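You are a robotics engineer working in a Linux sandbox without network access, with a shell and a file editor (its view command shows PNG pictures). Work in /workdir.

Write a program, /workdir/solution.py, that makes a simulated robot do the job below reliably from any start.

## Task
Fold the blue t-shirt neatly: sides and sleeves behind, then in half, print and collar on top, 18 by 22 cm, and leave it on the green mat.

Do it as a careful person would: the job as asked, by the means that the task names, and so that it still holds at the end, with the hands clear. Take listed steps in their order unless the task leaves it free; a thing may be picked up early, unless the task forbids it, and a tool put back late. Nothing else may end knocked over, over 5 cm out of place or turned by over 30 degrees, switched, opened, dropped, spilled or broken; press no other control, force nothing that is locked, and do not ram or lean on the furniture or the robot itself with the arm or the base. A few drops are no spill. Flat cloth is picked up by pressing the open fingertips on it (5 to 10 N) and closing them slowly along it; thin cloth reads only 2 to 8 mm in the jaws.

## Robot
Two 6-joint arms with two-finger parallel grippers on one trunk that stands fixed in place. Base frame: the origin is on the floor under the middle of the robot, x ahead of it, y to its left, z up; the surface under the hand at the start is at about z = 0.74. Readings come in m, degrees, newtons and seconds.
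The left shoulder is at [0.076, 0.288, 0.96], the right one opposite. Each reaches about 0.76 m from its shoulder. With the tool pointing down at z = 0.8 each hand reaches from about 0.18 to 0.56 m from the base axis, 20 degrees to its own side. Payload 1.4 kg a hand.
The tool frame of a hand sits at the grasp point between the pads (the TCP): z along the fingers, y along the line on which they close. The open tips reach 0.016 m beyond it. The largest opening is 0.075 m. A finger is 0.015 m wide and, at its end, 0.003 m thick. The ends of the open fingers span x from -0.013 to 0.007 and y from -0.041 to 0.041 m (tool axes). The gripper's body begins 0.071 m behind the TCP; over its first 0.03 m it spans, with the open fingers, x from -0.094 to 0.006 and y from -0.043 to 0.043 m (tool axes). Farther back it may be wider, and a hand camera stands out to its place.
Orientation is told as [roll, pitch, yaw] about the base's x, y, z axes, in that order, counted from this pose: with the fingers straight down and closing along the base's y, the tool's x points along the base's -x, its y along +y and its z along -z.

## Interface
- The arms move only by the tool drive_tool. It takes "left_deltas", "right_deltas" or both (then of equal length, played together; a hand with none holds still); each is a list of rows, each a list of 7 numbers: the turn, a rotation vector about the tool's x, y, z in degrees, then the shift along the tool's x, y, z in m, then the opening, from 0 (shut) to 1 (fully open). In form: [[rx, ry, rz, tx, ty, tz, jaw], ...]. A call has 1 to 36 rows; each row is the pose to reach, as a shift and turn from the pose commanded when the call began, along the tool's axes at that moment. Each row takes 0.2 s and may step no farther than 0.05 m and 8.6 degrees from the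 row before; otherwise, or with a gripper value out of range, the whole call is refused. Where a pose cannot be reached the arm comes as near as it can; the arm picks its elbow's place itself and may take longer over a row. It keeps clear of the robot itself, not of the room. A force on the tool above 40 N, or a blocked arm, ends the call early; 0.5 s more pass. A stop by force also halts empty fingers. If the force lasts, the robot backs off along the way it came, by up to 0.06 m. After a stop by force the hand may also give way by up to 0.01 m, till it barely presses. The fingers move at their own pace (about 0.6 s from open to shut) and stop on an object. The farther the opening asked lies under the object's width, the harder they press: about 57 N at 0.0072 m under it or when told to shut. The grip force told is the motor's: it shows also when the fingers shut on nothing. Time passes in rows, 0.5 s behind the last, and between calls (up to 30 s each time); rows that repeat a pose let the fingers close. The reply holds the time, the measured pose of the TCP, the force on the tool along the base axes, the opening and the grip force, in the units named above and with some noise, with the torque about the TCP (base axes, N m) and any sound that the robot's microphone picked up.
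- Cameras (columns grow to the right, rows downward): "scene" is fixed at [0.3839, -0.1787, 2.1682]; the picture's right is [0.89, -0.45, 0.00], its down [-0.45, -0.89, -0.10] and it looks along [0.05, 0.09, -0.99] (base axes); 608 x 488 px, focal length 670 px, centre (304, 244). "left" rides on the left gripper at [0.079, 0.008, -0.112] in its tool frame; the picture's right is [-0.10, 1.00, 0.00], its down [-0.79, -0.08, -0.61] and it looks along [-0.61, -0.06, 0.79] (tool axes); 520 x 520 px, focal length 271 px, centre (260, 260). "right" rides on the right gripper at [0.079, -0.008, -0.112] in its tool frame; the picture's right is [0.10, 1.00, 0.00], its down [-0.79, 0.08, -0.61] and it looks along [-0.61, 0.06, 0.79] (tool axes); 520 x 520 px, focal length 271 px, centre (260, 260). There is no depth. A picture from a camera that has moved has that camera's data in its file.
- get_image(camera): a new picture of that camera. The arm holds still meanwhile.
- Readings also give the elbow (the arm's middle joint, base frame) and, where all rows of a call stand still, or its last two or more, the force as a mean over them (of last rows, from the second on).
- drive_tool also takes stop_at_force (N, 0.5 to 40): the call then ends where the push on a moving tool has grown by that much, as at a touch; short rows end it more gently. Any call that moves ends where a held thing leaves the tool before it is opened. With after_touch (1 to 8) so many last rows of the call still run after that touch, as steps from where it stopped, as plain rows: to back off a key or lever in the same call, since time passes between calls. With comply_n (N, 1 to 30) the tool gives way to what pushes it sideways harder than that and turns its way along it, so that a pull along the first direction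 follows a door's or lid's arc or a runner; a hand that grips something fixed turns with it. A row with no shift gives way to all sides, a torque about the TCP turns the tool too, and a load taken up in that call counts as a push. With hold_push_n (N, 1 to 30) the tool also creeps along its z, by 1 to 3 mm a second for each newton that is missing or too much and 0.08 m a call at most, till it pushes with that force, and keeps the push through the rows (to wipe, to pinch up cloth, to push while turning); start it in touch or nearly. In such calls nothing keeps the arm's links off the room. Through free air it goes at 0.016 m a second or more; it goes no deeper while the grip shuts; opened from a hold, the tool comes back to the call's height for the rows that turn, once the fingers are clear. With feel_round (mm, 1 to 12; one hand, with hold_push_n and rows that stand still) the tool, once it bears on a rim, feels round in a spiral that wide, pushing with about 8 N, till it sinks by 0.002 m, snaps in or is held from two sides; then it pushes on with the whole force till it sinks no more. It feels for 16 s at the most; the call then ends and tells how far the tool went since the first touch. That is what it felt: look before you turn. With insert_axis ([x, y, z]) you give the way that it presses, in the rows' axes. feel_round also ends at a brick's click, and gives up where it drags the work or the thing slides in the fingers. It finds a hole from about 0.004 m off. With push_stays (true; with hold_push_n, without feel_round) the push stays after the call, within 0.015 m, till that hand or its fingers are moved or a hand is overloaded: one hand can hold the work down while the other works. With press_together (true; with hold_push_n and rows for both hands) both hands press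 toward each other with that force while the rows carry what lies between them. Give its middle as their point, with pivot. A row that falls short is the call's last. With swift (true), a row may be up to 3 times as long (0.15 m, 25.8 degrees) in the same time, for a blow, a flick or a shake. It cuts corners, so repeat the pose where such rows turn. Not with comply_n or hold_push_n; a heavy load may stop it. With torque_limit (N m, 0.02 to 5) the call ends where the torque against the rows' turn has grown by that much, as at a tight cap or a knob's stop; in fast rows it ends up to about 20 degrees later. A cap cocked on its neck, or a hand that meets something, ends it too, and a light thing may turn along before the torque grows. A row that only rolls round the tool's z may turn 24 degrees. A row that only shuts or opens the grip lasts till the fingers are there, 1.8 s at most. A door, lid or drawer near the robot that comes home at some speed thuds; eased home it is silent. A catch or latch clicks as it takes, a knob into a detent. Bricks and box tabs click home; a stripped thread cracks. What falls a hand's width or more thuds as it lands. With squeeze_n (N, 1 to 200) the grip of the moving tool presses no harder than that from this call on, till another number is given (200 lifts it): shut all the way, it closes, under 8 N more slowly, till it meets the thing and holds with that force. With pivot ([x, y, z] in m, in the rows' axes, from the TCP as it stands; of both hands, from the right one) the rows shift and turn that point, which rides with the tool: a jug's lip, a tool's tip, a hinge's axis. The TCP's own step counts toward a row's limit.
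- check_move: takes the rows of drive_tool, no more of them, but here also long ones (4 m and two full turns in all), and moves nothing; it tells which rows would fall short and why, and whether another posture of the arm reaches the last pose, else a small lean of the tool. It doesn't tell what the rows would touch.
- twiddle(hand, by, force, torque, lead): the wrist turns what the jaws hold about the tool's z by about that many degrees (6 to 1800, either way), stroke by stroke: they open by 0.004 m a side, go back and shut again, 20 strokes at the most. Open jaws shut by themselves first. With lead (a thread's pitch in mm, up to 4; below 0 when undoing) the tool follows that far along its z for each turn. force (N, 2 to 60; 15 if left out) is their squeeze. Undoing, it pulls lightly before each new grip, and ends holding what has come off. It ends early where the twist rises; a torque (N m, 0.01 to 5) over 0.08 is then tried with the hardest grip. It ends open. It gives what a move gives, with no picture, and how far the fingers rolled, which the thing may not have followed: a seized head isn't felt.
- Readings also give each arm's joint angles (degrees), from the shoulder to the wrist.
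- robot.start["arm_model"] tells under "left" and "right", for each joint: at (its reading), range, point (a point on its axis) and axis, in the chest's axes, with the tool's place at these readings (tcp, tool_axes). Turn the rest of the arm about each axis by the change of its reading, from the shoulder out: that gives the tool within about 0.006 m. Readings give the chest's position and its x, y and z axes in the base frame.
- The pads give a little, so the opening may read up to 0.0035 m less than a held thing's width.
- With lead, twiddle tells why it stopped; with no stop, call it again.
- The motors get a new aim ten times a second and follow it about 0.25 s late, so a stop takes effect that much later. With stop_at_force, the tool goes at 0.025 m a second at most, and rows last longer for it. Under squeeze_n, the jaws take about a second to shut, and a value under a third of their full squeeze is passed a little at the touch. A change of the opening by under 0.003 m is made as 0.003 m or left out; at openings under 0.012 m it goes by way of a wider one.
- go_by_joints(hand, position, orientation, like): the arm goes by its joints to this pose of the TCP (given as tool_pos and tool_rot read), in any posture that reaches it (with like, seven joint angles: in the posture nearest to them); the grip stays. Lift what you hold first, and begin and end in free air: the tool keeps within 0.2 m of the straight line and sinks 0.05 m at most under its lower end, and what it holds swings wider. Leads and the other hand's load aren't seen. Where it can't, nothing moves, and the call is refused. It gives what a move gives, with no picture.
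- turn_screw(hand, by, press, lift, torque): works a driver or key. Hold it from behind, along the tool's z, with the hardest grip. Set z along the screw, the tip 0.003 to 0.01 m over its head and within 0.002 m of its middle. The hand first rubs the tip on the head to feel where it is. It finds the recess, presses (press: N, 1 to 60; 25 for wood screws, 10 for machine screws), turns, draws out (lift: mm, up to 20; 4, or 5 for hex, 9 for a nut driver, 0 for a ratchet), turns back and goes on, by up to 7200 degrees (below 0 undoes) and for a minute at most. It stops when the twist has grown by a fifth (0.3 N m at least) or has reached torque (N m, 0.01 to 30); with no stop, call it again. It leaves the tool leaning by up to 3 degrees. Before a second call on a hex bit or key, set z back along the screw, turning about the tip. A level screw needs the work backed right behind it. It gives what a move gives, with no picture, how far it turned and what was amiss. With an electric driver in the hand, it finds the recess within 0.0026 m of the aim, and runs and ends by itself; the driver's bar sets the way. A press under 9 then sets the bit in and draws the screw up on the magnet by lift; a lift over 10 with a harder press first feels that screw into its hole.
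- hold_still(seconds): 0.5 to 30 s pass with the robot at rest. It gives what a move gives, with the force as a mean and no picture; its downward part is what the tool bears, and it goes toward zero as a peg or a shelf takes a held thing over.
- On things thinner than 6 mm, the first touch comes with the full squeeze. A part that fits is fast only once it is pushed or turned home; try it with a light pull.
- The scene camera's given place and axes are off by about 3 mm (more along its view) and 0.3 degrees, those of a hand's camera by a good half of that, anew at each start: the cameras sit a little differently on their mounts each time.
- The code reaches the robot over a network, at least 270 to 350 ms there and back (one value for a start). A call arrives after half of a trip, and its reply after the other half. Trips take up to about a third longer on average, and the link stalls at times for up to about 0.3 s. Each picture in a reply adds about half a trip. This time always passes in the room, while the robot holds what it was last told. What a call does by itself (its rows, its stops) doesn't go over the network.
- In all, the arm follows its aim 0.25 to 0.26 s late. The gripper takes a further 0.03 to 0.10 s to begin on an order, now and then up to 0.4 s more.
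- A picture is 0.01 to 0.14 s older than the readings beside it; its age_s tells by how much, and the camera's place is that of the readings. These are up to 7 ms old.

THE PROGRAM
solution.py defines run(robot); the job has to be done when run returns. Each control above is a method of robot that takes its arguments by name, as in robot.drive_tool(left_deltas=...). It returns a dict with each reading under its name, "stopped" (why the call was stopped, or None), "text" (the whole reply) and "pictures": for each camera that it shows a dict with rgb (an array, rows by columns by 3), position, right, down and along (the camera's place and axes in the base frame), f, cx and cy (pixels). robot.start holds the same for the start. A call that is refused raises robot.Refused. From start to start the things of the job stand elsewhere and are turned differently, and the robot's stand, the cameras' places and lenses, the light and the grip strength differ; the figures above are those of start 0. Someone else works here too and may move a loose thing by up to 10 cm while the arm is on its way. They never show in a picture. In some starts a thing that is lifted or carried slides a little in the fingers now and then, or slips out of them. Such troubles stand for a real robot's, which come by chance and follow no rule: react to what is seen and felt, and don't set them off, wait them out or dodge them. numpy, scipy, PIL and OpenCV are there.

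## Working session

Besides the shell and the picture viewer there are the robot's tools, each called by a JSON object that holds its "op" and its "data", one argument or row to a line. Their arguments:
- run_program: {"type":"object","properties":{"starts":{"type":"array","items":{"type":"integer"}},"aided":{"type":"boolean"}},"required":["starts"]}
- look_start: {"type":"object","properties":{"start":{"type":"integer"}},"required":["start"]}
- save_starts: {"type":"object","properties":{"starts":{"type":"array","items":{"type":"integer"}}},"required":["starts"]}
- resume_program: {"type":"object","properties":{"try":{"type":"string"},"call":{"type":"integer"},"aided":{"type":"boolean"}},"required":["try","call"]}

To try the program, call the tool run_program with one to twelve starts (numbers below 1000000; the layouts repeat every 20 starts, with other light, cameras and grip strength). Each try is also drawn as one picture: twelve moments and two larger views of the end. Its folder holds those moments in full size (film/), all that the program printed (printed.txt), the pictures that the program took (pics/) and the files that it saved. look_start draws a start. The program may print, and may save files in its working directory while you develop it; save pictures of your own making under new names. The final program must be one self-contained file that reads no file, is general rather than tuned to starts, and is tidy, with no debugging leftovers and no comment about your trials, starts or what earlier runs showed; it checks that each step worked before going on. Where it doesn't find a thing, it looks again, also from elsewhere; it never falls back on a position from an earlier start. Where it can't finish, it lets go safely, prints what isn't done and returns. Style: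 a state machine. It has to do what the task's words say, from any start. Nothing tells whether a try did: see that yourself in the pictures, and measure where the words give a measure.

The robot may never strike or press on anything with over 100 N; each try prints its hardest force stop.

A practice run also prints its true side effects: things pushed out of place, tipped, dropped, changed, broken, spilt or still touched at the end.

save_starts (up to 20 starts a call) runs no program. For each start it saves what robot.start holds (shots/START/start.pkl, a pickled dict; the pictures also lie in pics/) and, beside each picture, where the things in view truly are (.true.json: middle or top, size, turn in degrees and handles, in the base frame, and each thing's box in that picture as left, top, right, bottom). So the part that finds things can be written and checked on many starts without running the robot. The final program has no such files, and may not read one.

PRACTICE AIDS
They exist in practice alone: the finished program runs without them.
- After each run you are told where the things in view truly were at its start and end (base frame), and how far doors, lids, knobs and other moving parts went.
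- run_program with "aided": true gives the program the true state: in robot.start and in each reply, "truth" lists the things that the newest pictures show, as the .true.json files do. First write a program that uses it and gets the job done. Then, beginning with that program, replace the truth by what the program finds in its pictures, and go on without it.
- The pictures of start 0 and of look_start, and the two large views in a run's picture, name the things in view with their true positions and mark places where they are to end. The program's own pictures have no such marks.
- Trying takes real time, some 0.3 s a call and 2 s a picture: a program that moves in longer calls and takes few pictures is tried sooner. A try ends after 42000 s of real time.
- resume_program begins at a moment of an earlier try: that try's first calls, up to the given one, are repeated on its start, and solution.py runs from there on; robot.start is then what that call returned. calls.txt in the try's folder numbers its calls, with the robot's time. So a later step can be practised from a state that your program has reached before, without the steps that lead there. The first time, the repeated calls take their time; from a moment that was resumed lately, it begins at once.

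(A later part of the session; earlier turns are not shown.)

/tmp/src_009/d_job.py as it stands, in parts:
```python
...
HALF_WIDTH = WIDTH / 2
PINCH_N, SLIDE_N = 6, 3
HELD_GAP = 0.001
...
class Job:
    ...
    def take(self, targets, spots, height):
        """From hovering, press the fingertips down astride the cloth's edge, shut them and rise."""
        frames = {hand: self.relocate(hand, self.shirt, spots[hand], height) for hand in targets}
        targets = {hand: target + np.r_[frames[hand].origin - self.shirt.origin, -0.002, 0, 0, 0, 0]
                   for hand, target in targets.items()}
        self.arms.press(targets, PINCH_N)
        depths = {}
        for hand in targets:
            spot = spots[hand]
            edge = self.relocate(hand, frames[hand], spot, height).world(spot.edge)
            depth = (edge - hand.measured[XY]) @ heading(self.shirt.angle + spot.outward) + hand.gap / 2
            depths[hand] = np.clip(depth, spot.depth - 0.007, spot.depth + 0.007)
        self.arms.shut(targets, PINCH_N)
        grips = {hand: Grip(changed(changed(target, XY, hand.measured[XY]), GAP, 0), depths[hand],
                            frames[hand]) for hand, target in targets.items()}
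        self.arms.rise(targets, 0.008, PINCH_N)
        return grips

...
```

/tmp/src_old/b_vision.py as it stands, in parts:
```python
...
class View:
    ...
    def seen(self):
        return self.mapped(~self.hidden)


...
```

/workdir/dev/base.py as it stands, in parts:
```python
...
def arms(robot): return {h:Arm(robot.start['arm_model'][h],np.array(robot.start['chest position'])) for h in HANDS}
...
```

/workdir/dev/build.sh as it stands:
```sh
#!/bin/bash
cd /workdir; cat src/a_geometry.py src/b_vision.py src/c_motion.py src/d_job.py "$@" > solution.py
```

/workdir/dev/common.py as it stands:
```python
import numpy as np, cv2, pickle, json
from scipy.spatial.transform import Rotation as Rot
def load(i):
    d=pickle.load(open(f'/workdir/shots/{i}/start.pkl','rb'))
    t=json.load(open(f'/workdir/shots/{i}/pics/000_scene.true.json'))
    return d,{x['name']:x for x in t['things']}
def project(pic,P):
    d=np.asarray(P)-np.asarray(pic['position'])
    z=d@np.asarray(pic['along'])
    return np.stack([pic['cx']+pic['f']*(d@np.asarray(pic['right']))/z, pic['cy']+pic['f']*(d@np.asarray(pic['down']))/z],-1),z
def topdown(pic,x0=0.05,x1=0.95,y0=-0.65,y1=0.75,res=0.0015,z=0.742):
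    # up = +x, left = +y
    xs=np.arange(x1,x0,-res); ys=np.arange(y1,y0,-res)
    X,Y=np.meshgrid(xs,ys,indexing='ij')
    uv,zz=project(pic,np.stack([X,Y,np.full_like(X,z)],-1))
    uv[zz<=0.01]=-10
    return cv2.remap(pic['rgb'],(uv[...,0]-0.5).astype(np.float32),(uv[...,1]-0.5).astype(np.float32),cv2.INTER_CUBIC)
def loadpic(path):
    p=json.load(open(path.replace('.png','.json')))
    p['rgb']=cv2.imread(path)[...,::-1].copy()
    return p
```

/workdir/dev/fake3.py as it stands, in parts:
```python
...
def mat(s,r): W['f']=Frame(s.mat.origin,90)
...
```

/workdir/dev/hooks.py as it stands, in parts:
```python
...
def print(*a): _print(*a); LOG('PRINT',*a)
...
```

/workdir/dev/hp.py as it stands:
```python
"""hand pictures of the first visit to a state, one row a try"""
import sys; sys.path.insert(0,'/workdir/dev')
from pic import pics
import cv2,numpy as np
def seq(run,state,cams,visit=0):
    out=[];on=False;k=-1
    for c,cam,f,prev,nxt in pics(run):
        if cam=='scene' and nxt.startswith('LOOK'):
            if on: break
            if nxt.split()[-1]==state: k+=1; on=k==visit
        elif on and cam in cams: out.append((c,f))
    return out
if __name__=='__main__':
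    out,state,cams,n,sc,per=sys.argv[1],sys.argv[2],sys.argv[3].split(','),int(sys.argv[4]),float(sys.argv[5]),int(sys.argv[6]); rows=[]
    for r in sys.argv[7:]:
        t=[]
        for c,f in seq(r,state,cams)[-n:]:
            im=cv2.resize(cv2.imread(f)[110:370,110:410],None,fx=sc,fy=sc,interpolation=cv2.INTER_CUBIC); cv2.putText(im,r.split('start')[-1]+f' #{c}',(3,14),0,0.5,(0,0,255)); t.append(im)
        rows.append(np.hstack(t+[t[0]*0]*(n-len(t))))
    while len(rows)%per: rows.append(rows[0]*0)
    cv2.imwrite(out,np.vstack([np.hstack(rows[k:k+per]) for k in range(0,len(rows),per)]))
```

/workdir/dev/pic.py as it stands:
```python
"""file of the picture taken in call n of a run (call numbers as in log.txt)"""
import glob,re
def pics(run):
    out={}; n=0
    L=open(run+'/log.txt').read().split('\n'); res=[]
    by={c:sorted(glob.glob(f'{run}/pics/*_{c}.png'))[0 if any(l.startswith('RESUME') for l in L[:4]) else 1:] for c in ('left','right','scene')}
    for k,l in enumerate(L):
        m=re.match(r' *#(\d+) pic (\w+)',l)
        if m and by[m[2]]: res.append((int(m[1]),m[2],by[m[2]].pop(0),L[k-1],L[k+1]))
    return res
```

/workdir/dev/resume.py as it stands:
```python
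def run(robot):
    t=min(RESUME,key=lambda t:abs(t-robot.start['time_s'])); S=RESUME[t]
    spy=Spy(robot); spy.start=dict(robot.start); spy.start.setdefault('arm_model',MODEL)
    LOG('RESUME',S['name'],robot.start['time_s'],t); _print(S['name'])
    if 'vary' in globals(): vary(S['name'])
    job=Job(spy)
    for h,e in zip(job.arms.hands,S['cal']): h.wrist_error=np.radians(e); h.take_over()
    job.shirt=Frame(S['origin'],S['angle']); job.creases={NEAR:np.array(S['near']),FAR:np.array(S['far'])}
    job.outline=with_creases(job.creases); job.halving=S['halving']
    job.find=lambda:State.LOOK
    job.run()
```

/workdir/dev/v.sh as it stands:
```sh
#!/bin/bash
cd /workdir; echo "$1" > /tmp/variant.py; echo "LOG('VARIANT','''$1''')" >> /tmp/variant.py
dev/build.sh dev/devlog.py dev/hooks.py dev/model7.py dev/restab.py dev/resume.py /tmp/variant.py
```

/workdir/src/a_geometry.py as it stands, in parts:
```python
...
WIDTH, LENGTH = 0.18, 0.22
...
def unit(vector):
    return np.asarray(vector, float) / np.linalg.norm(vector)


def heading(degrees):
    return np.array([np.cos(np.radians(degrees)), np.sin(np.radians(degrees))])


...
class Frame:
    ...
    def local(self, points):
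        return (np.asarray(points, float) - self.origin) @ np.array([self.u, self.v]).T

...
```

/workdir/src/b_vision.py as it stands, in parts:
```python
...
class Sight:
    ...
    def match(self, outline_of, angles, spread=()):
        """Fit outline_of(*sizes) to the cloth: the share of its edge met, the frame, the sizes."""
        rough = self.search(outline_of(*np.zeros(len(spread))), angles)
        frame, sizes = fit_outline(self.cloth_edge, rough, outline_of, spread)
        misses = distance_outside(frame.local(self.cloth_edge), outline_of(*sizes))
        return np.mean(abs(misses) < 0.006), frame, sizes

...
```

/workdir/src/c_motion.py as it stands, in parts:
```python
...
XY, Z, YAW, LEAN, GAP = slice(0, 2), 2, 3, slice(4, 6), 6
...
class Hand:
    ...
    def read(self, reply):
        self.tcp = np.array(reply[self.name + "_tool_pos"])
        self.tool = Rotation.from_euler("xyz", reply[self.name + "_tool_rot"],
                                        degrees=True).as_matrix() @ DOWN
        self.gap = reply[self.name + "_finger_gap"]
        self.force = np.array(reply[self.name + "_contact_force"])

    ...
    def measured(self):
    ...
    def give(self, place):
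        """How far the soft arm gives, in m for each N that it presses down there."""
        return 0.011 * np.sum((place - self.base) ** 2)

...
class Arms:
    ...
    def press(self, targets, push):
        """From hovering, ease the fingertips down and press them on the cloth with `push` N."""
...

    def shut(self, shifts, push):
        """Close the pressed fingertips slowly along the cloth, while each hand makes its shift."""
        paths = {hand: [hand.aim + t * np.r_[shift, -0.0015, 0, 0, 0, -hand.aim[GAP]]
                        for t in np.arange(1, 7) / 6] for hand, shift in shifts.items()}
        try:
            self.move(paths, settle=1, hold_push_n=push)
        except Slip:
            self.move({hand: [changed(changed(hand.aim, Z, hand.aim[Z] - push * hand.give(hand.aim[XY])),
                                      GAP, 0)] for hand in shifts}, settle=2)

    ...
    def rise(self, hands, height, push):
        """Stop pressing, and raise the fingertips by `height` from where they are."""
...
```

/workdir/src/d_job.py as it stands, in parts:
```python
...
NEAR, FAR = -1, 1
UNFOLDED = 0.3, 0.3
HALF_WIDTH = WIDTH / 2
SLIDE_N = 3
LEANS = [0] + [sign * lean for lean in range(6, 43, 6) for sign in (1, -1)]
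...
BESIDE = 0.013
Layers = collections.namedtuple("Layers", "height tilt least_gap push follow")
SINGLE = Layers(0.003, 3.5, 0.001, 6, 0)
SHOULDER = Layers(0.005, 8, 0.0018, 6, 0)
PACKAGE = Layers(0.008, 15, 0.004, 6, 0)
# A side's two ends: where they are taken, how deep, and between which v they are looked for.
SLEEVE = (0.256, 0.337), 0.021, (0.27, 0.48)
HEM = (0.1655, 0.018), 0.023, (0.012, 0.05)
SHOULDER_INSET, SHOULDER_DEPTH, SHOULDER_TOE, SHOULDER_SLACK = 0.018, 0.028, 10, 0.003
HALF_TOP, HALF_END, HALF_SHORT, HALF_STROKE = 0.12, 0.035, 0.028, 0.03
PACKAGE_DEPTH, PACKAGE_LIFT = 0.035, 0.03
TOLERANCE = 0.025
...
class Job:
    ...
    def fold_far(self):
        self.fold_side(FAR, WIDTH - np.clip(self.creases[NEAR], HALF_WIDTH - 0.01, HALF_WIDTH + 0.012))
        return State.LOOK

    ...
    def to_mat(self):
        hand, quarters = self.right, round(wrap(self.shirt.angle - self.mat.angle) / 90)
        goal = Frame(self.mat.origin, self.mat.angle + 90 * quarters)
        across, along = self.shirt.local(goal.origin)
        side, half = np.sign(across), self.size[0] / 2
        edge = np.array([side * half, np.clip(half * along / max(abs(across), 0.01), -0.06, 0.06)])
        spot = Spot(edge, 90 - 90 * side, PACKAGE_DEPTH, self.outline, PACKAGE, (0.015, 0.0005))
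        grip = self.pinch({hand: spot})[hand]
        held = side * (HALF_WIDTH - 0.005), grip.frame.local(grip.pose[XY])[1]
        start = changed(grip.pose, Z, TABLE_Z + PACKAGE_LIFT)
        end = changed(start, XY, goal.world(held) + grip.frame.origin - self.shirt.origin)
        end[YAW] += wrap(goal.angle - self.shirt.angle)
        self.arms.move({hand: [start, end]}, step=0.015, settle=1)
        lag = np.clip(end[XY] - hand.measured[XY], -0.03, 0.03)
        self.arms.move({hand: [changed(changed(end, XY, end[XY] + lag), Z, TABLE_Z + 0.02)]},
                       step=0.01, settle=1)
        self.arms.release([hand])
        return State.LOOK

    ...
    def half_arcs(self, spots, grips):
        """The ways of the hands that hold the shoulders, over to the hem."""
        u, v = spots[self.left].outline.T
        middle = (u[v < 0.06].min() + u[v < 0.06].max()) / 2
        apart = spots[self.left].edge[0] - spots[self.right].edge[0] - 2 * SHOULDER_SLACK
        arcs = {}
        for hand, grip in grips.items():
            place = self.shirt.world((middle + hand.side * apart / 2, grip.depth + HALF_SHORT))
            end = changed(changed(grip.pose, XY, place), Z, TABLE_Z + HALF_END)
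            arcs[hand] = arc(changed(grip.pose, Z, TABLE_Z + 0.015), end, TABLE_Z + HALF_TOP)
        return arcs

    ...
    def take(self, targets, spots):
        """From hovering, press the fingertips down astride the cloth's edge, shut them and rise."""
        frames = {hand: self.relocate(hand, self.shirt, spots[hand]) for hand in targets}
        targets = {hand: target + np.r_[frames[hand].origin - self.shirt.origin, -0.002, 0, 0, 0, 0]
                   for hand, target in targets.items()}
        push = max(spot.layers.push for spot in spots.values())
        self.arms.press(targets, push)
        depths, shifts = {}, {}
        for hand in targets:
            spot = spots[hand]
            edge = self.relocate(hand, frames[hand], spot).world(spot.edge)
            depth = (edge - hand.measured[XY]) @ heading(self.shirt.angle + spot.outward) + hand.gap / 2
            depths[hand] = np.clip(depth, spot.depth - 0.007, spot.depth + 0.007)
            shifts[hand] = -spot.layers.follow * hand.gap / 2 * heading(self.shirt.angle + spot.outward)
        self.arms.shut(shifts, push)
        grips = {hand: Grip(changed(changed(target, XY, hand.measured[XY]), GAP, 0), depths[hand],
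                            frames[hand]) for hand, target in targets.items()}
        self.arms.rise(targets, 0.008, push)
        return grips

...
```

```bash
cd /workdir && dev/v.sh "PACKAGE=Layers(0.008,18,0.003,9,1.0); PACKAGE_DEPTH=0.024; PACKAGE_LIFT=0.018"
```

```text
(no output)
```

{"op": "resume_program", "data": {
  "try": "009_start111",
  "call": 72
}}

```text
start 111: the program ran to its end; ended at 193 s after 16 calls; force stops 0; side effects: none; picture: runs/015_start111/film.png
truly, at the start (base frame, m): green mat top [0.55, -0.302, 0.743], turned -90.0 degrees; blue t-shirt middle [0.519, 0.19, 0.742], its own corners (two of the hem, then the upper outer ends) [[0.719, -0.014, 0.742], [0.39, -0.064, 0.742], [0.252, 0.265, 0.743], [0.751, 0.342, 0.743]], the middle of its top edge [0.488, 0.39, 0.742], 100% lying open
truly, at the end (base frame, m): green mat top [0.55, -0.302, 0.743], turned -90.0 degrees; blue t-shirt middle [0.556, -0.293, 0.754], its own corners (two of the hem, then the upper outer ends) [[0.661, -0.24, 0.764], [0.66, -0.322, 0.753], [0.566, -0.242, 0.76], [0.579, -0.346, 0.753]], the middle of its top edge [0.655, -0.296, 0.75], 27% lying open
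009_start111
The folded shirt lies on the mat and measures 20.6 by 21.1 cm.
Not done: it is not of the size asked for.
```

```bash
cd /workdir && python dev/stages.py /tmp/s.png CHECK 1 350 4 runs/01[0345]_start111; python dev/hp.py /tmp/h.png TO_MAT right 3 1.17 1 runs/01[0345]_start111; python -c "
import cv2,numpy as np
a=cv2.imread('/tmp/s.png');b=cv2.imread('/tmp/h.png'); H=b.shape[0]//4
a=np.vstack([cv2.resize(a[:,k*350:(k+1)*350],(H,H)) for k in range(4)]); cv2.imwrite('/tmp/s.png',np.hstack([b,a]))"; for r in runs/01[345]_start111; do echo == $r; grep -v "pic " $r/log.txt | cut -c1-210 | grep -E "TOOK|pressed|RELEASE|left the"; done
```

```text
== runs/013_start111
  pressed right [0.576,-0.084,0.748,-2.31,12.418,14.728,0.048]
  TOOK right want 0.035 depth 0.03603 gap 0.0054 at [-0.057,-0.009] edge [-0.096,0.004] pose [0.59,-0.057,0.741,-2.603,12.669,14.44,0.]
  RELEASE [0.567,-0.381,0.759,0.014,12.815,15.692,0.005] [0.565,-0.393,0.76]
== runs/014_start111
  pressed right [0.578,-0.085,0.746,9.813,12.299,13.18,0.042]
  TOOK right want 0.03 depth 0.0323 gap 0.0046 at [-0.054,-0.018] edge [-0.096,0.004] pose [0.599,-0.055,0.741,9.397,12.338,12.948,0.]
  RELEASE [0.578,-0.384,0.758,12.064,12.985,13.797,0.005] [0.573,-0.394,0.76]
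== runs/015_start111
  pressed right [0.578,-0.091,0.747,-2.513,12.789,17.641,0.036]
  TOOK right want 0.024 depth 0.02397 gap 0.0035 at [-0.065,-0.014] edge [-0.096,0.004] pose [0.595,-0.065,0.741,-2.603,12.805,17.437,0.]
  RELEASE [0.576,-0.384,0.754,0.194,13.646,19.289,0.004] [0.567,-0.401,0.76]
```

View /tmp/s.png

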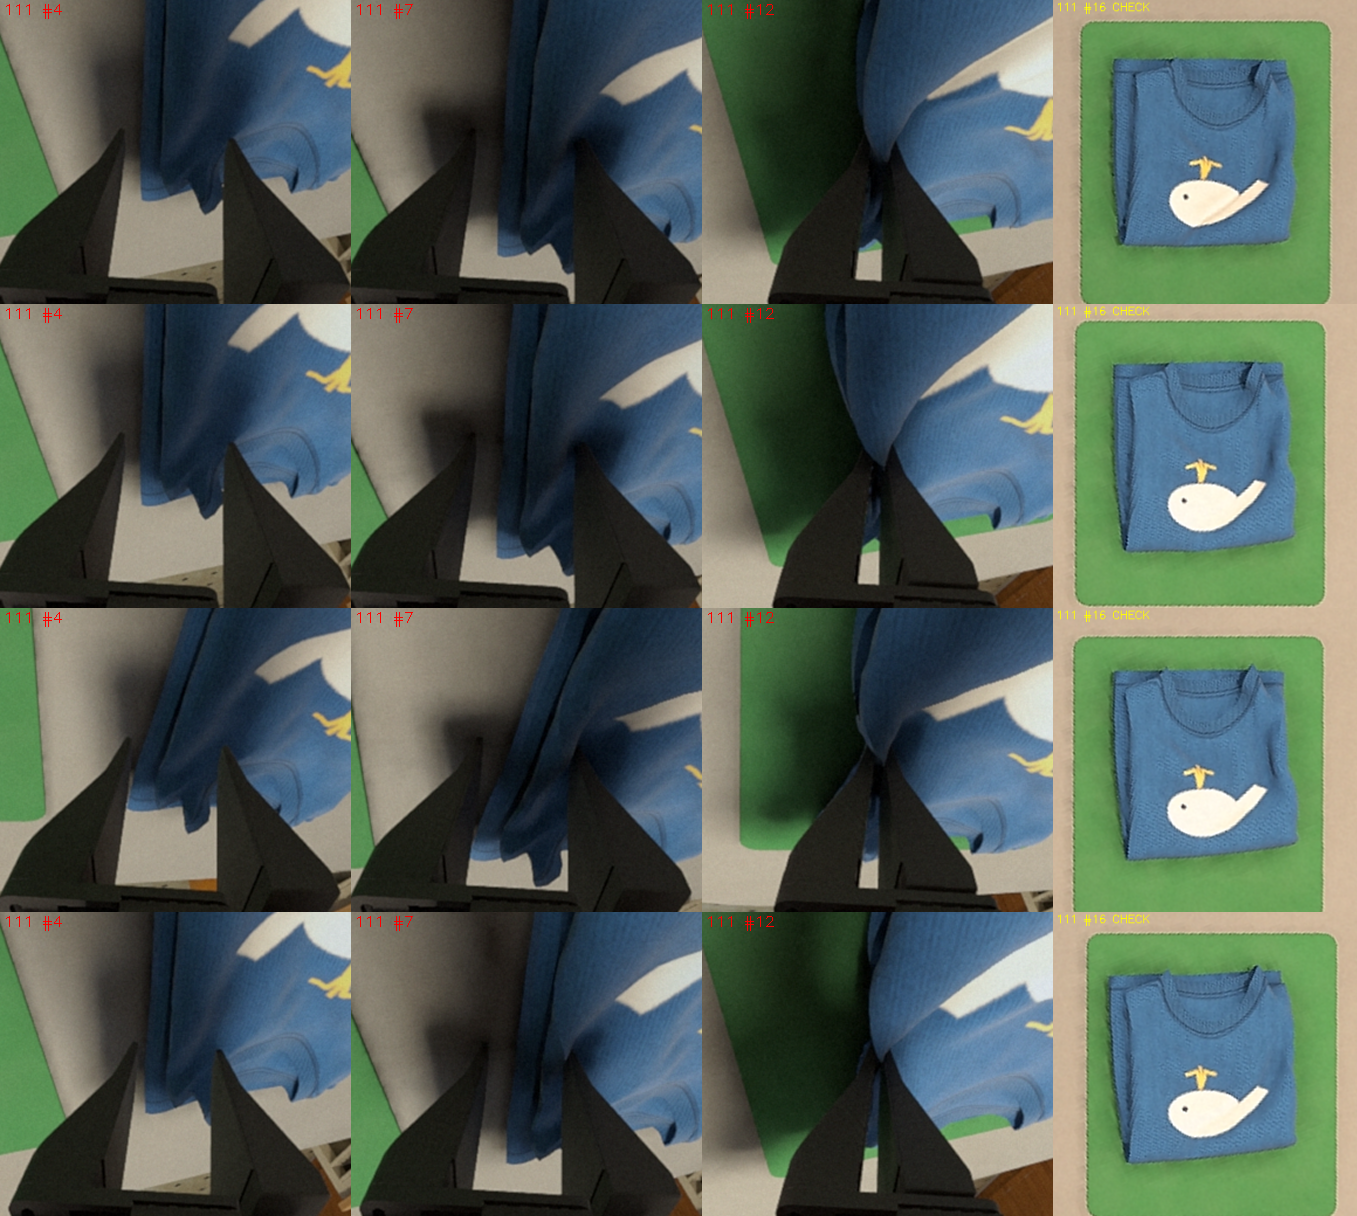

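```bash
cd /workdir && python - <<'EOF'
def sub(f,a,b):
    s=open(f).read(); assert s.count(a)==1,(f,a,s.count(a)); open(f,'w').write(s.replace(a,b))
m,j='src/c_motion.py','src/d_job.py'
sub(m,'''    def shut(self, shifts, push):
        """Close the pressed fingertips slowly along the cloth, while each hand makes its shift."""
        paths = {hand: [hand.aim + t * np.r_[shift, -0.0015, 0, 0, 0, -hand.aim[GAP]]
                        for t in np.arange(1, 7) / 6] for hand, shift in shifts.items()}
''','''    def shut(self, inward, push):
        """Close the pressed fingers slowly, so that the tip on the cloth stays where it is."""
        paths = {}
        for hand, way in inward.items():
            stretch = 0.6 * push * hand.give(hand.aim[XY]) * unit(hand.aim[XY] - hand.base)
            change = np.r_[0.35 * hand.aim[GAP] * way - stretch, -0.0015, 0, 0, 0, -hand.aim[GAP]]
            paths[hand] = [hand.aim + t * change for t in np.arange(1, 7) / 6]
''')
sub(m,"GAP, 0)] for hand in shifts}, settle=2)","GAP, 0)] for hand in paths}, settle=2)")
sub(j,'''"height tilt least_gap push follow")
SINGLE = Layers(0.003, 3.5, 0.001, 6, 0)
SHOULDER = Layers(0.005, 8, 0.0018, 6, 0)
PACKAGE = Layers(0.008, 15, 0.004, 6, 0)
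''','''"height tilt least_gap")
SINGLE = Layers(0.003, 3.5, 0.001)
SHOULDER = Layers(0.005, 4.5, 0.0018)
PACKAGE = Layers(0.008, 14, 0.004)
''')
sub(j,'''        push = max(spot.layers.push for spot in spots.values())
        self.arms.press(targets, push)
        depths, shifts = {}, {}
''','''        self.arms.press(targets, PINCH_N)
        depths, inward = {}, {}
''')
sub(j,'''            shifts[hand] = -spot.layers.follow * hand.gap / 2 * heading(self.shirt.angle + spot.outward)
        self.arms.shut(shifts, push)
''','''        self.arms.shut(inward, PINCH_N)
''')
sub(j,'''            spot = spots[hand]
''','''            spot = spots[hand]
            inward[hand] = -heading(self.shirt.angle + spot.outward)
''')
sub(j,"depth = (edge - hand.measured[XY]) @ heading(self.shirt.angle + spot.outward) + hand.gap / 2","depth = (hand.measured[XY] - edge) @ inward[hand] + hand.gap / 2")
sub(j,"self.arms.rise(targets, 0.008, push)","self.arms.rise(targets, 0.008, PINCH_N)")
sub(j,"SLIDE_N = 3","PINCH_N, SLIDE_N = 6, 3")
sub(j,"HALF_WIDTH = WIDTH / 2","HALF_WIDTH = WIDTH / 2 - 0.003")
sub(j,"WIDTH - np.clip(self.creases[NEAR]","2 * HALF_WIDTH - np.clip(self.creases[NEAR]")
sub(j,"0.018, 0.028, 10, 0.003","0.018, 0.03, 10, 0.003")
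sub(j,"PACKAGE_DEPTH, PACKAGE_LIFT = 0.035, 0.03","PACKAGE_DEPTH, PACKAGE_LIFT, PACKAGE_SHEAR = 0.033, 0.028, 0.008")
sub(j,'''        apart = spots''','''        middle -= PACKAGE_SHEAR * np.sign(self.shirt.local(self.mat.origin)[0])
        apart = spots''')
sub(j,"np.clip(half * along / max(abs(across), 0.01), -0.06, 0.06)])","np.clip(0.06 * along / max(abs(across), 0.01) - 0.01, -0.04, 0.03)])")
sub(j,"held = side * (HALF_WIDTH - 0.005), grip","held = side * (HALF_WIDTH - 0.008), grip")
EOF
grep -n "gap" dev/fake2.py | head -5; sed -i 's/max(\(.*\),0.003)/max(\1,0.005)/' dev/fake2.py; dev/build.sh dev/devlog.py dev/hooks.py && python dev/fake3.py 3 6 7 9 2>&1 | tail -4 | cut -c1-250
```

```text
29:            s.r[h+'_finger_gap']=max(0.002,round(a[-1,6]*0.075,4))
3 [] T 335 cpu 5 FOLD_NEAR DRAW_IN FOLD_FAR TURN FOLD_HALF TO_MAT TO_MAT TO_MAT TO_MAT TO_MAT ['Could not lay the folded shirt on the mat: the fingers keep coming up empty', 'Could not lay the folded shirt on the mat: the fingers keep coming up empty
6 [] T 335 cpu 4 FOLD_NEAR DRAW_IN FOLD_FAR TURN FOLD_HALF TO_MAT TO_MAT TO_MAT TO_MAT TO_MAT ['Could not lay the folded shirt on the mat: the fingers keep coming up empty', 'Could not lay the folded shirt on the mat: the fingers keep coming up empty
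7 [] T 335 cpu 5 FOLD_NEAR DRAW_IN FOLD_FAR TURN FOLD_HALF TO_MAT TO_MAT TO_MAT TO_MAT TO_MAT ['Could not lay the folded shirt on the mat: the fingers keep coming up empty', 'Could not lay the folded shirt on the mat: the fingers keep coming up empty
9 [] T 335 cpu 4 FOLD_NEAR DRAW_IN FOLD_FAR TURN FOLD_HALF TO_MAT TO_MAT TO_MAT TO_MAT TO_MAT ['Could not lay the folded shirt on the mat: the fingers keep coming up empty', 'Could not lay the folded shirt on the mat: the fingers keep coming up empty
```

```bash
cd /workdir && sed -i 's/max(0.002,round/max(0.005,round/' dev/fake2.py; python dev/fake3.py 3 6 7 9 10 12 14 15 18 19 2>&1 | cut -c1-200
```

```text
3 [] T 170 cpu 4 FOLD_NEAR DRAW_IN FOLD_FAR TURN FOLD_HALF TO_MAT CHECK [] [True, True]
6 [] T 167 cpu 4 FOLD_NEAR DRAW_IN FOLD_FAR TURN FOLD_HALF TO_MAT CHECK [] [True, True]
7 [] T 168 cpu 4 FOLD_NEAR DRAW_IN FOLD_FAR TURN FOLD_HALF TO_MAT CHECK [] [True, True]
9 [] T 170 cpu 4 FOLD_NEAR DRAW_IN FOLD_FAR TURN FOLD_HALF TO_MAT CHECK [] [True, True]
10 [] T 167 cpu 4 FOLD_NEAR DRAW_IN FOLD_FAR TURN FOLD_HALF TO_MAT CHECK [] [True, True]
12 [] T 183 cpu 5 SQUARE FOLD_NEAR DRAW_IN FOLD_FAR TURN FOLD_HALF TO_MAT CHECK [] [True, True]
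14 [] T 183 cpu 4 SQUARE FOLD_NEAR DRAW_IN FOLD_FAR TURN FOLD_HALF TO_MAT CHECK [] [True, True]
15 [] T 171 cpu 3 FOLD_NEAR DRAW_IN FOLD_FAR TURN FOLD_HALF TO_MAT CHECK [] [True, True]
18 [] T 164 cpu 3 FOLD_NEAR DRAW_IN FOLD_FAR TURN FOLD_HALF TO_MAT CHECK [] [True, True]
19 [] T 193 cpu 5 SQUARE FOLD_NEAR DRAW_IN FOLD_FAR TURN FOLD_HALF TO_MAT CHECK [] [True, True]
```

{"op": "run_program", "data": {
  "starts": [123,126,127,129,130,132,134,135,138,139]
}}

```text
start 123: the program ran to its end; ended at 205 s after 98 calls; force stops 0; side effects: none; picture: runs/016_start123/film.png
truly, at the start (base frame, m): green mat top [0.55, -0.252, 0.743], turned -90.0 degrees; blue t-shirt middle [0.49, 0.208, 0.742], its own corners (two of the hem, then the upper outer ends) [[0.586, -0.06, 0.742], [0.266, 0.031, 0.742], [0.278, 0.387, 0.743], [0.764, 0.249, 0.743]], the middle of its top edge [0.545, 0.403, 0.742], 100% lying open
truly, at the end (base frame, m): green mat top [0.55, -0.252, 0.743], turned -90.0 degrees; blue t-shirt middle [0.55, -0.25, 0.757], its own corners (two of the hem, then the upper outer ends) [[0.657, -0.226, 0.755], [0.655, -0.276, 0.753], [0.564, -0.189, 0.759], [0.546, -0.277, 0.751]], the middle of its top edge [0.644, -0.268, 0.752], 25% lying open
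The folded shirt lies on the mat and measures 18.4 by 20.8 cm.

start 126: the program ran to its end; ended at 223 s after 108 calls; force stops 0; side effects: none; picture: runs/016_start126/film.png
truly, at the start (base frame, m): green mat top [0.55, -0.202, 0.743], turned -90.0 degrees; blue t-shirt middle [0.479, 0.271, 0.742], its own corners (two of the hem, then the upper outer ends) [[0.618, 0.022, 0.742], [0.287, 0.06, 0.742], [0.241, 0.414, 0.743], [0.743, 0.356, 0.743]], the middle of its top edge [0.502, 0.472, 0.742], 100% lying open
truly, at the end (base frame, m): green mat top [0.55, -0.202, 0.743], turned -90.0 degrees; blue t-shirt middle [0.55, -0.196, 0.755], its own corners (two of the hem, then the upper outer ends) [[0.649, -0.18, 0.752], [0.655, -0.222, 0.753], [0.559, -0.131, 0.759], [0.564, -0.185, 0.748]], the middle of its top edge [0.65, -0.215, 0.755], 26% lying open
The folded shirt lies on the mat and measures 19.1 by 21.3 cm.

start 127: the program ran to its end; ended at 202 s after 98 calls; force stops 0; side effects: none; picture: runs/016_start127/film.png
truly, at the start (base frame, m): green mat top [0.55, -0.302, 0.743], turned -90.0 degrees; blue t-shirt middle [0.487, 0.184, 0.742], its own corners (two of the hem, then the upper outer ends) [[0.685, -0.022, 0.742], [0.355, -0.069, 0.742], [0.221, 0.262, 0.743], [0.721, 0.333, 0.743]], the middle of its top edge [0.459, 0.385, 0.742], 100% lying open
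truly, at the end (base frame, m): green mat top [0.55, -0.302, 0.743], turned -90.0 degrees; blue t-shirt middle [0.545, -0.29, 0.755], its own corners (two of the hem, then the upper outer ends) [[0.651, -0.265, 0.761], [0.652, -0.321, 0.761], [0.563, -0.232, 0.757], [0.554, -0.338, 0.753]], the middle of its top edge [0.643, -0.286, 0.749], 26% lying open
The folded shirt lies on the mat and measures 19.6 by 21.4 cm.

start 129: the program ran to its end; ended at 214 s after 108 calls; force stops 0; side effects: none; picture: runs/016_start129/film.png
truly, at the start (base frame, m): green mat top [0.55, -0.302, 0.743], turned -90.0 degrees; blue t-shirt middle [0.48, 0.168, 0.742], its own corners (two of the hem, then the upper outer ends) [[0.63, -0.075, 0.742], [0.298, -0.051, 0.742], [0.237, 0.301, 0.743], [0.74, 0.264, 0.743]], the middle of its top edge [0.495, 0.37, 0.742], 100% lying open
truly, at the end (base frame, m): green mat top [0.55, -0.302, 0.743], turned -90.0 degrees; blue t-shirt middle [0.546, -0.305, 0.755], its own corners (two of the hem, then the upper outer ends) [[0.655, -0.29, 0.754], [0.656, -0.321, 0.754], [0.546, -0.234, 0.764], [0.571, -0.359, 0.754]], the middle of its top edge [0.643, -0.296, 0.753], 25% lying open
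The folded shirt lies on the mat and measures 18.3 by 21.6 cm.

start 130: the program ran to its end; ended at 292 s after 148 calls; force stops 0; side effects: none; picture: runs/016_start130/film.png
truly, at the start (base frame, m): green mat top [0.55, -0.202, 0.743], turned -90.0 degrees; blue t-shirt middle [0.484, 0.288, 0.742], its own corners (two of the hem, then the upper outer ends) [[0.677, 0.078, 0.742], [0.346, 0.038, 0.742], [0.22, 0.372, 0.743], [0.721, 0.432, 0.743]], the middle of its top edge [0.46, 0.489, 0.742], 100% lying open
truly, at the end (base frame, m): green mat top [0.55, -0.202, 0.743], turned -90.0 degrees; blue t-shirt middle [0.542, -0.205, 0.756], its own corners (two of the hem, then the upper outer ends) [[0.653, -0.181, 0.76], [0.659, -0.23, 0.757], [0.536, -0.148, 0.759], [0.569, -0.245, 0.756]], the middle of its top edge [0.633, -0.197, 0.759], 25% lying open
The folded shirt lies on the mat and measures 19.0 by 22.1 cm.

start 132: the program ran to its end; ended at 211 s after 98 calls; force stops 0; side effects: none; picture: runs/016_start132/film.png
truly, at the start (base frame, m): green mat top [0.5, -0.252, 0.743], turned -90.0 degrees; blue t-shirt middle [0.451, 0.288, 0.742], its own corners (two of the hem, then the upper outer ends) [[0.593, 0.041, 0.742], [0.262, 0.074, 0.742], [0.211, 0.427, 0.743], [0.713, 0.377, 0.743]], the middle of its top edge [0.471, 0.49, 0.742], 100% lying open
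truly, at the end (base frame, m): green mat top [0.5, -0.252, 0.743], turned -90.0 degrees; blue t-shirt middle [0.511, -0.26, 0.755], its own corners (two of the hem, then the upper outer ends) [[0.615, -0.24, 0.753], [0.615, -0.283, 0.753], [0.517, -0.201, 0.76], [0.549, -0.299, 0.753]], the middle of its top edge [0.615, -0.259, 0.751], 27% lying open
The folded shirt lies on the mat and measures 20.0 by 21.5 cm.

start 134: the program ran to its end; ended at 208 s after 98 calls; force stops 0; side effects: none; picture: runs/016_start134/film.png
truly, at the start (base frame, m): green mat top [0.5, -0.202, 0.743], turned -90.0 degrees; blue t-shirt middle [0.435, 0.254, 0.742], its own corners (two of the hem, then the upper outer ends) [[0.599, 0.02, 0.742], [0.266, 0.025, 0.742], [0.184, 0.372, 0.743], [0.689, 0.366, 0.743]], the middle of its top edge [0.438, 0.457, 0.742], 100% lying open
truly, at the end (base frame, m): green mat top [0.5, -0.202, 0.743], turned -90.0 degrees; blue t-shirt middle [0.509, -0.197, 0.756], its own corners (two of the hem, then the upper outer ends) [[0.604, -0.173, 0.752], [0.608, -0.213, 0.753], [0.523, -0.139, 0.757], [0.518, -0.221, 0.751]], the middle of its top edge [0.613, -0.204, 0.754], 26% lying open
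The folded shirt lies on the mat and measures 19.4 by 22.0 cm.

start 135: the program ran to its end; ended at 241 s after 127 calls; force stops 0; side effects: none; picture: runs/016_start135/film.png
truly, at the start (base frame, m): green mat top [0.5, -0.202, 0.743], turned -90.0 degrees; blue t-shirt middle [0.463, 0.34, 0.742], its own corners (two of the hem, then the upper outer ends) [[0.548, 0.068, 0.742], [0.232, 0.172, 0.742], [0.26, 0.528, 0.743], [0.739, 0.369, 0.743]], the middle of its top edge [0.527, 0.532, 0.742], 100% lying open
truly, at the end (base frame, m): green mat top [0.5, -0.202, 0.743], turned -90.0 degrees; blue t-shirt middle [0.501, -0.183, 0.755], its own corners (two of the hem, then the upper outer ends) [[0.63, -0.137, 0.756], [0.623, -0.205, 0.761], [0.496, -0.117, 0.757], [0.509, -0.23, 0.755]], the middle of its top edge [0.592, -0.171, 0.753], 28% lying open
The folded shirt lies on the mat and measures 19.8 by 23.3 cm.
Not done: its print does not show on top.

start 138: the program ran to its end; ended at 188 s after 88 calls; force stops 0; side effects: none; picture: runs/016_start138/film.png
truly, at the start (base frame, m): green mat top [0.5, -0.202, 0.743], turned -90.0 degrees; blue t-shirt middle [0.446, 0.268, 0.742], its own corners (two of the hem, then the upper outer ends) [[0.535, -0.003, 0.742], [0.217, 0.097, 0.742], [0.24, 0.454, 0.743], [0.721, 0.301, 0.743]], the middle of its top edge [0.507, 0.461, 0.742], 100% lying open
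truly, at the end (base frame, m): green mat top [0.5, -0.202, 0.743], turned -90.0 degrees; blue t-shirt middle [0.495, -0.207, 0.755], its own corners (two of the hem, then the upper outer ends) [[0.583, -0.192, 0.756], [0.59, -0.225, 0.753], [0.518, -0.152, 0.759], [0.536, -0.25, 0.753]], the middle of its top edge [0.599, -0.221, 0.753], 26% lying open
The folded shirt lies on the mat and measures 19.0 by 22.2 cm.

start 139: the program ran to its end; ended at 225 s after 98 calls; force stops 0; side effects: none; picture: runs/016_start139/film.png
truly, at the start (base frame, m): green mat top [0.55, -0.352, 0.743], turned -90.0 degrees; blue t-shirt middle [0.442, 0.102, 0.742], its own corners (two of the hem, then the upper outer ends) [[0.607, -0.131, 0.742], [0.274, -0.128, 0.742], [0.191, 0.219, 0.743], [0.695, 0.215, 0.743]], the middle of its top edge [0.444, 0.305, 0.742], 100% lying open
truly, at the end (base frame, m): green mat top [0.55, -0.352, 0.743], turned -90.0 degrees; blue t-shirt middle [0.552, -0.344, 0.755], its own corners (two of the hem, then the upper outer ends) [[0.657, -0.322, 0.759], [0.659, -0.364, 0.754], [0.561, -0.274, 0.762], [0.567, -0.376, 0.756]], the middle of its top edge [0.653, -0.341, 0.751], 25% lying open
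The folded shirt lies on the mat and measures 18.2 by 21.1 cm.
```

```bash
cd /workdir; python dev/stages.py /tmp/s.png TO_MAT 2 330 2 runs/016_start*; cat > dev/summ.py <<'EOF'
import sys,re
for r in sys.argv[1:]:
    out=[]; cr=''
    for l in open(r+'/log.txt'):
        w=l.split()
        if l.startswith('LOOK'):
            st=w[-1].replace('FOLD_','')
            out.append(f"| {st}"+(f" a{float(w[2]):.0f}" if st in('HALF','TO_MAT','CHECK') else '')+(f" {w[12]}" if w[12]!='None' else '')); cr=w[4]+w[6]
        elif 'TOOK' in l: out.append(f"{w[1][0]}{float(w[5])*1000:.0f}/{float(w[7])*1000:.1f}")
        elif l.startswith('PRINT') and 'measures' not in l: out.append('!'+l[6:70].strip())
        elif 'left the tool' in l: out.append('(slip)')
    print(r[-3:],cr.replace('0.','.'),' '.join(out).replace('[0.','[.').replace(',0.',',.'))
EOF
python dev/summ.py runs/016_start*
```

```text
123 [.083,.083][.093,.09] | NEAR l24/2.1 r23/2.1 | DRAW_IN | FAR l21/1.8 r24/2.4 | TURN | HALF a92 l29/3.2 r28/1.0 r34/2.4 | TO_MAT a90 [.182,.208] r31/5.3 | CHECK a90 [.184,.208]
126 [.092,.082][.089,.103] | NEAR l21/2.0 r26/2.3 | DRAW_IN | FAR l17/2.0 r24/2.0 | TURN | HALF a94 l27/2.6 r30/0.0 r30/1.0 r31/2.3 | TO_MAT a92 [.191,.213] r33/6.3 | CHECK a92 [.191,.213]
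127 [.082,.086][.095,.096] | NEAR l18/1.9 r20/2.7 | DRAW_IN | FAR l20/1.9 r21/2.1 | TURN | HALF a89 l29/3.2 r23/0.0 r35/1.9 | TO_MAT a87 [.191,.213] r30/6.3 | CHECK a94 [.196,.214]
129 [.095,.088][.082,.085] | NEAR l20/1.6 r24/2.3 | DRAW_IN | FAR l25/2.3 r24/2.3 | TURN | HALF a91 l27/2.3 r28/3.0 | TO_MAT a91 [.184,.214] r28/3.9 r30/3.7 r35/5.1 | CHECK a95 [.183,.216]
130 [.093,.086][.078,.099] | NEAR l22/1.6 r23/2.3 | DRAW_IN | FAR l22/2.1 r23/2.3 | TURN | HALF a92 l25/0.0 r30/2.5 l41/2.5 | TO_MAT a96 [.201,.224] r29/3.0 r32/3.7 r48/6.0 | TO_MAT a119 [.192,.225] r29/5.5 | TO_MAT a113 [.193,.226] r31/5.7 | CHECK a97 [.19,.221]
132 [.083,.086][.083,.106] | SQUARE | NEAR l23/2.0 r22/2.0 | DRAW_IN | FAR l20/2.3 r24/4.3 | TURN | HALF a95 l31/3.9 r28/3.9 | TO_MAT a94 [.194,.209] r33/5.1 | CHECK a93 [.2,.215]
134 [.094,.087][.085,.1] | SQUARE | NEAR l21/1.9 r24/2.1 | DRAW_IN | FAR l20/2.3 r27/2.1 | TURN | HALF a94 l29/2.3 r31/2.9 | TO_MAT a90 [.186,.206] r33/5.0 | CHECK a95 [.194,.22]
135 [.086,.093][.098,.085] | NEAR l21/1.8 r20/0.7 r27/3.0 | DRAW_IN | FAR l19/2.1 r27/4.1 | TURN | HALF a86 l29/2.5 r29/0.0 r27/2.1 | TO_MAT a79 [.197,.226] r28/2.8 r30/3.5 r36/4.4 | CHECK a94 [.198,.233] !Not done: its print does not show on top.
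138 [.084,.085][.089,.098] | NEAR l24/2.1 r26/2.2 | DRAW_IN | FAR l19/2.2 r23/2.0 | TURN | HALF a95 l31/2.9 r31/2.5 | TO_MAT a97 [.187,.224] r30/4.3 | CHECK a90 [.19,.222]
139 [.087,.08][.089,.088] | SQUARE | NEAR l21/2.2 r23/2.2 | DRAW_IN | FAR l20/2.4 r24/2.9 | TURN | HALF a90 l29/2.4 r26/3.8 | TO_MAT a91 [.182,.209] r31/5.5 | CHECK a92 [.182,.211]
```

View /tmp/s.png

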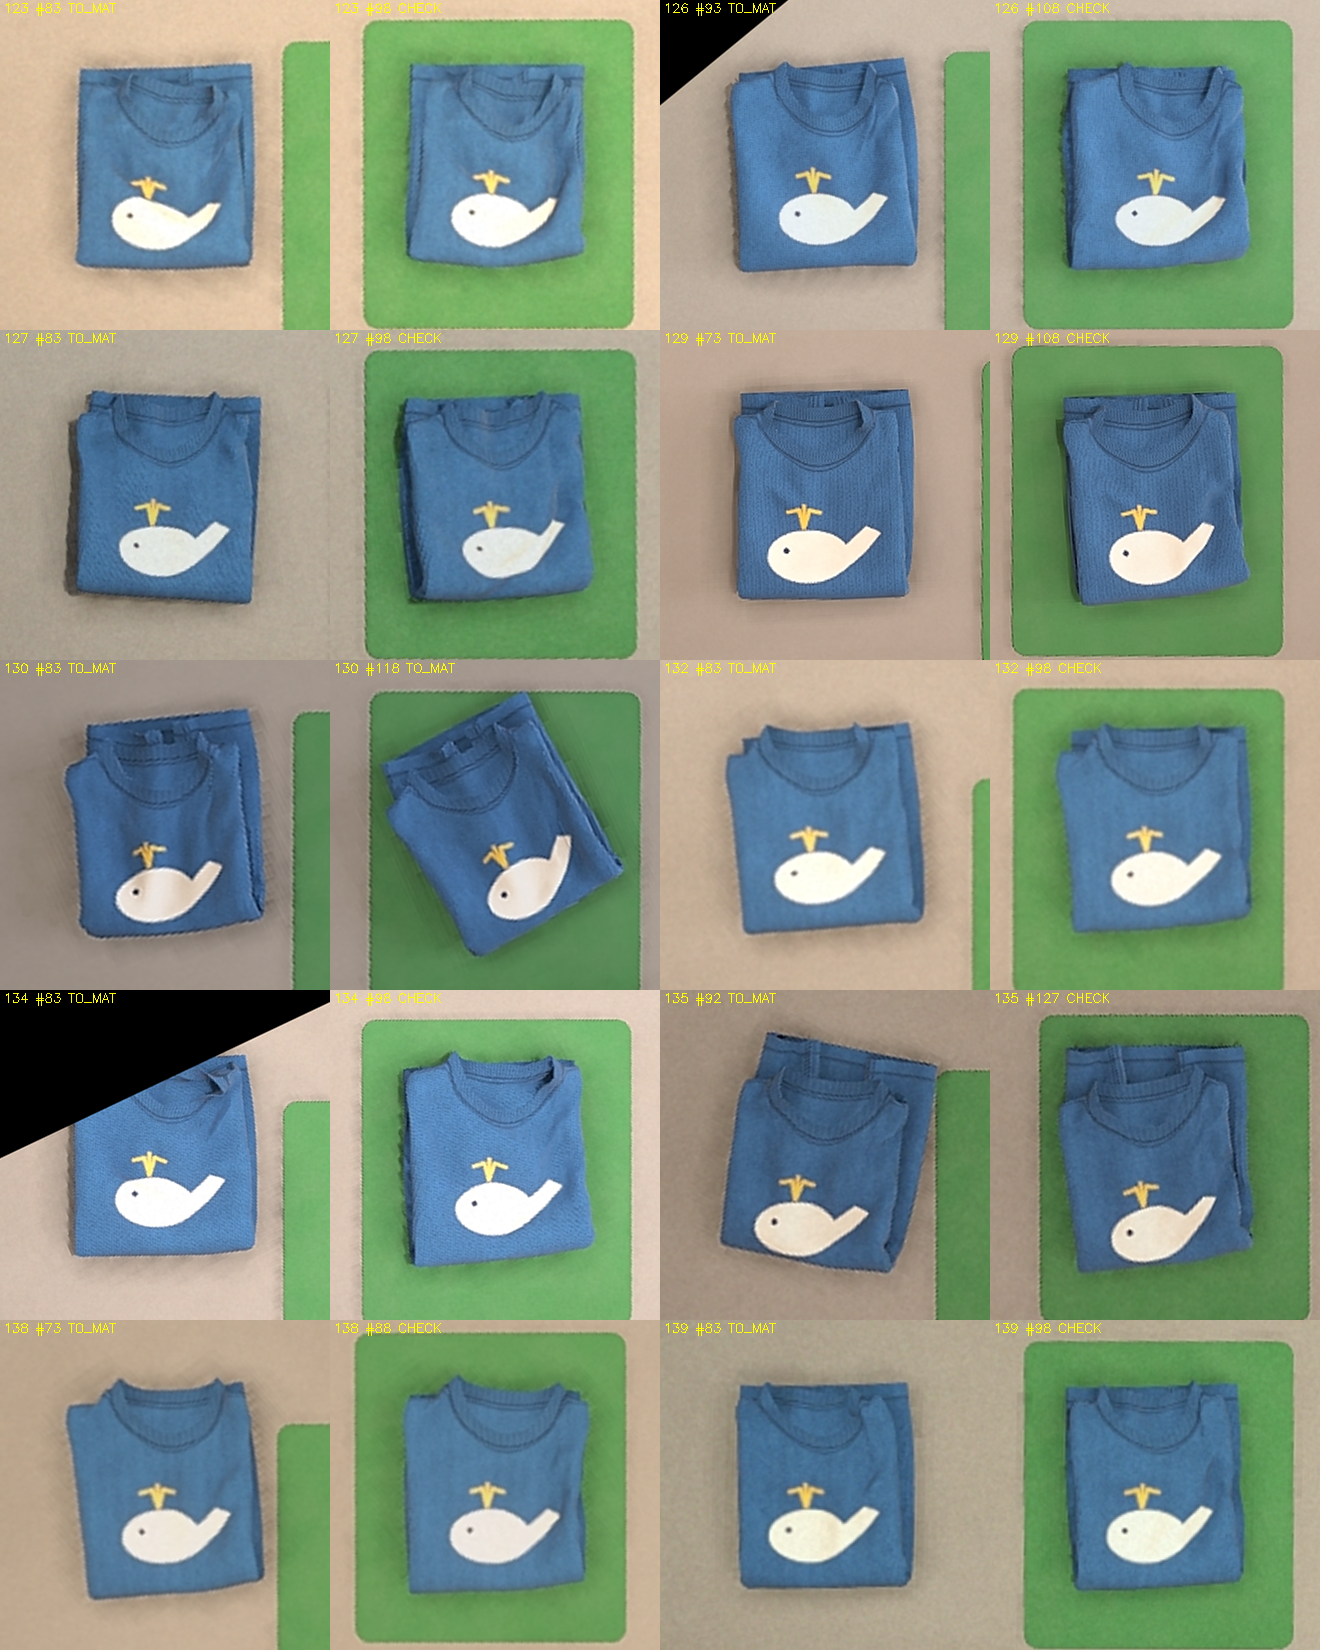

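```bash
cd /workdir && cat > dev/shp.py <<'EOF'
"""pressed pictures of the shoulder pinches with their outcome"""
import sys; sys.path.insert(0,'/workdir/dev')
from pic import pics
import cv2,numpy as np,re
out,state,sc,cols=sys.argv[1],sys.argv[2],float(sys.argv[3]),int(sys.argv[4]); T=[]
for r in sys.argv[5:]:
    P={c:f for c,cam,f,_,_ in pics(r)}; st=''; last={}; pressed={}; seen={'left':[],'right':[]}
    for l in open(r+'/log.txt'):
        w=l.split()
        if l.startswith('LOOK'): st=w[-1]
        m=re.match(r' *#(\d+) pic (left|right)',l)
        if m: last[m[2]]=int(m[1])
        if w[0]=='pressed': pressed[w[1]]=np.array(eval(w[2]))
        if w[0]=='seen': seen[w[1]].append(np.round(1000*np.array(eval(w[2]))).astype(int))
        if w[0]=='TOOK' and st==state:
            h=w[1]; im=cv2.imread(P[last[h]])[130:300,170:370]; im=cv2.resize(im,None,fx=sc,fy=sc,interpolation=cv2.INTER_CUBIC)
            im=np.clip(im*(130/np.median(im))**0.6,0,255).astype(np.uint8); g=float(w[7])*1000; p=pressed[h]; e=np.array(eval(w[13]))
            cv2.putText(im,f"{r[-3:]} {h[0]} d{float(w[5])*1000:.0f} gap{g:.1f} z{(p[2]-.74)*1000:.0f}",(3,14),0,0.5,(0,0,255) if g<1.8 else (0,120,0),2 if g<1.8 else 1); T.append(im)
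            yaw=np.radians(p[3]+90); tilt=p[4:6]@[np.cos(yaw),np.sin(yaw)]
            print(r[-3:],h[0],'gap',g,'z',round((p[2]-.74)*1000),'tilt',round(abs(tilt),1),'lean',round(np.hypot(*p[4:6])),'seen',*seen[h][-2:],'moved',np.round((e[:2]-p[:2])*1000),'edge',w[11])
while len(T)%cols: T.append(T[0]*0)
cv2.imwrite(out,np.vstack([np.hstack(T[k:k+cols]) for k in range(0,len(T),cols)]))
EOF
python dev/shp.py /tmp/h.png FOLD_HALF 1.5 5 runs/016_start*
```

```text
123 l gap 3.2 z 5 tilt 5.1 lean 29 seen [7 9] [ 2 -2] moved [ 16. -12.] edge [0.074,0.429]
123 r gap 1.0 z 8 tilt 4.9 lean 29 seen [11  2] [ 4 -2] moved [17. 12.] edge [-0.066,0.434]
123 r gap 2.4 z 7 tilt 4.7 lean 29 seen [8 1] [2 1] moved [20. 12.] edge [-0.066,0.434]
126 l gap 2.6 z 2 tilt 5.0 lean 29 seen [ 7 -3] [ 3 -3] moved [ 19. -11.] edge [0.083,0.425]
126 r gap 0.0 z 6 tilt 5.3 lean 29 seen [0 2] [ 1 -4] moved [15. 13.] edge [-0.064,0.435]
126 r gap 1.0 z 6 tilt 4.4 lean 29 seen [3 0] [-3 -4] moved [21. 12.] edge [-0.064,0.435]
126 r gap 2.3 z 6 tilt 4.1 lean 28 seen [5 0] [-3 -3] moved [21. 14.] edge [-0.064,0.435]
127 l gap 3.2 z 7 tilt 4.9 lean 29 seen [ 0 -5] [ 5 -6] moved [ 17. -10.] edge [0.077,0.431]
127 r gap 0.0 z 6 tilt 5.1 lean 29 seen [11  0] [  1 -11] moved [14.  9.] edge [-0.067,0.433]
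127 r gap 1.9 z 6 tilt 5.0 lean 29 seen [15 -4] [-1  0] moved [19. 10.] edge [-0.067,0.433]
129 l gap 2.3 z 4 tilt 5.4 lean 28 seen [ 3 -8] [ 5 -3] moved [ 18. -11.] edge [0.067,0.434]
129 r gap 3.0 z 9 tilt 4.8 lean 29 seen [3 4] [ 1 -1] moved [16. 10.] edge [-0.07,0.435]
130 l gap 0.0 z 10 tilt 4.4 lean 29 seen [-20  -2] [-1 -3] moved [20. -9.] edge [0.079,0.431]
130 r gap 2.5 z 6 tilt 5.3 lean 29 seen [-1 -1] [-1 -3] moved [14. 12.] edge [-0.07,0.435]
130 l gap 2.5 z 9 tilt 4.4 lean 29 seen [-18  -8] [-2  9] moved [ 19. -10.] edge [0.079,0.431]
132 l gap 3.9 z 7 tilt 5.0 lean 29 seen [-12   7] [4 0] moved [16. -9.] edge [0.087,0.426]
132 r gap 3.9 z 2 tilt 5.4 lean 29 seen [-14   6] [-6 -2] moved [19. 13.] edge [-0.064,0.435]
134 l gap 2.3 z 6 tilt 4.8 lean 29 seen [-7 17] [2 0] moved [ 17. -11.] edge [0.081,0.429]
134 r gap 2.9 z 7 tilt 5.2 lean 29 seen [3 4] [-1 -1] moved [15. 11.] edge [-0.069,0.435]
135 l gap 2.5 z 5 tilt 4.9 lean 29 seen [-1 -3] [ 2 -2] moved [ 18. -11.] edge [0.067,0.423]
135 r gap 0.0 z 11 tilt 4.3 lean 28 seen [-22   6] [-22  -3] moved [-8. -5.] edge [-0.073,0.427]
135 r gap 2.1 z 11 tilt 3.5 lean 27 seen [22 11] [ 9 -1] moved [18. 11.] edge [-0.073,0.427]
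138 l gap 2.9 z 6 tilt 4.9 lean 29 seen [8 6] [ 6 -2] moved [ 18. -10.] edge [0.078,0.424]
138 r gap 2.5 z 4 tilt 4.7 lean 29 seen [2 9] [-3 -1] moved [16. 13.] edge [-0.071,0.428]
139 l gap 2.4 z 6 tilt 5.0 lean 29 seen [-2 -3] [ 1 -3] moved [ 18. -12.] edge [0.071,0.434]
139 r gap 3.8 z 7 tilt 5.0 lean 29 seen [5 5] [ 2 -7] moved [18. 13.] edge [-0.063,0.435]
```

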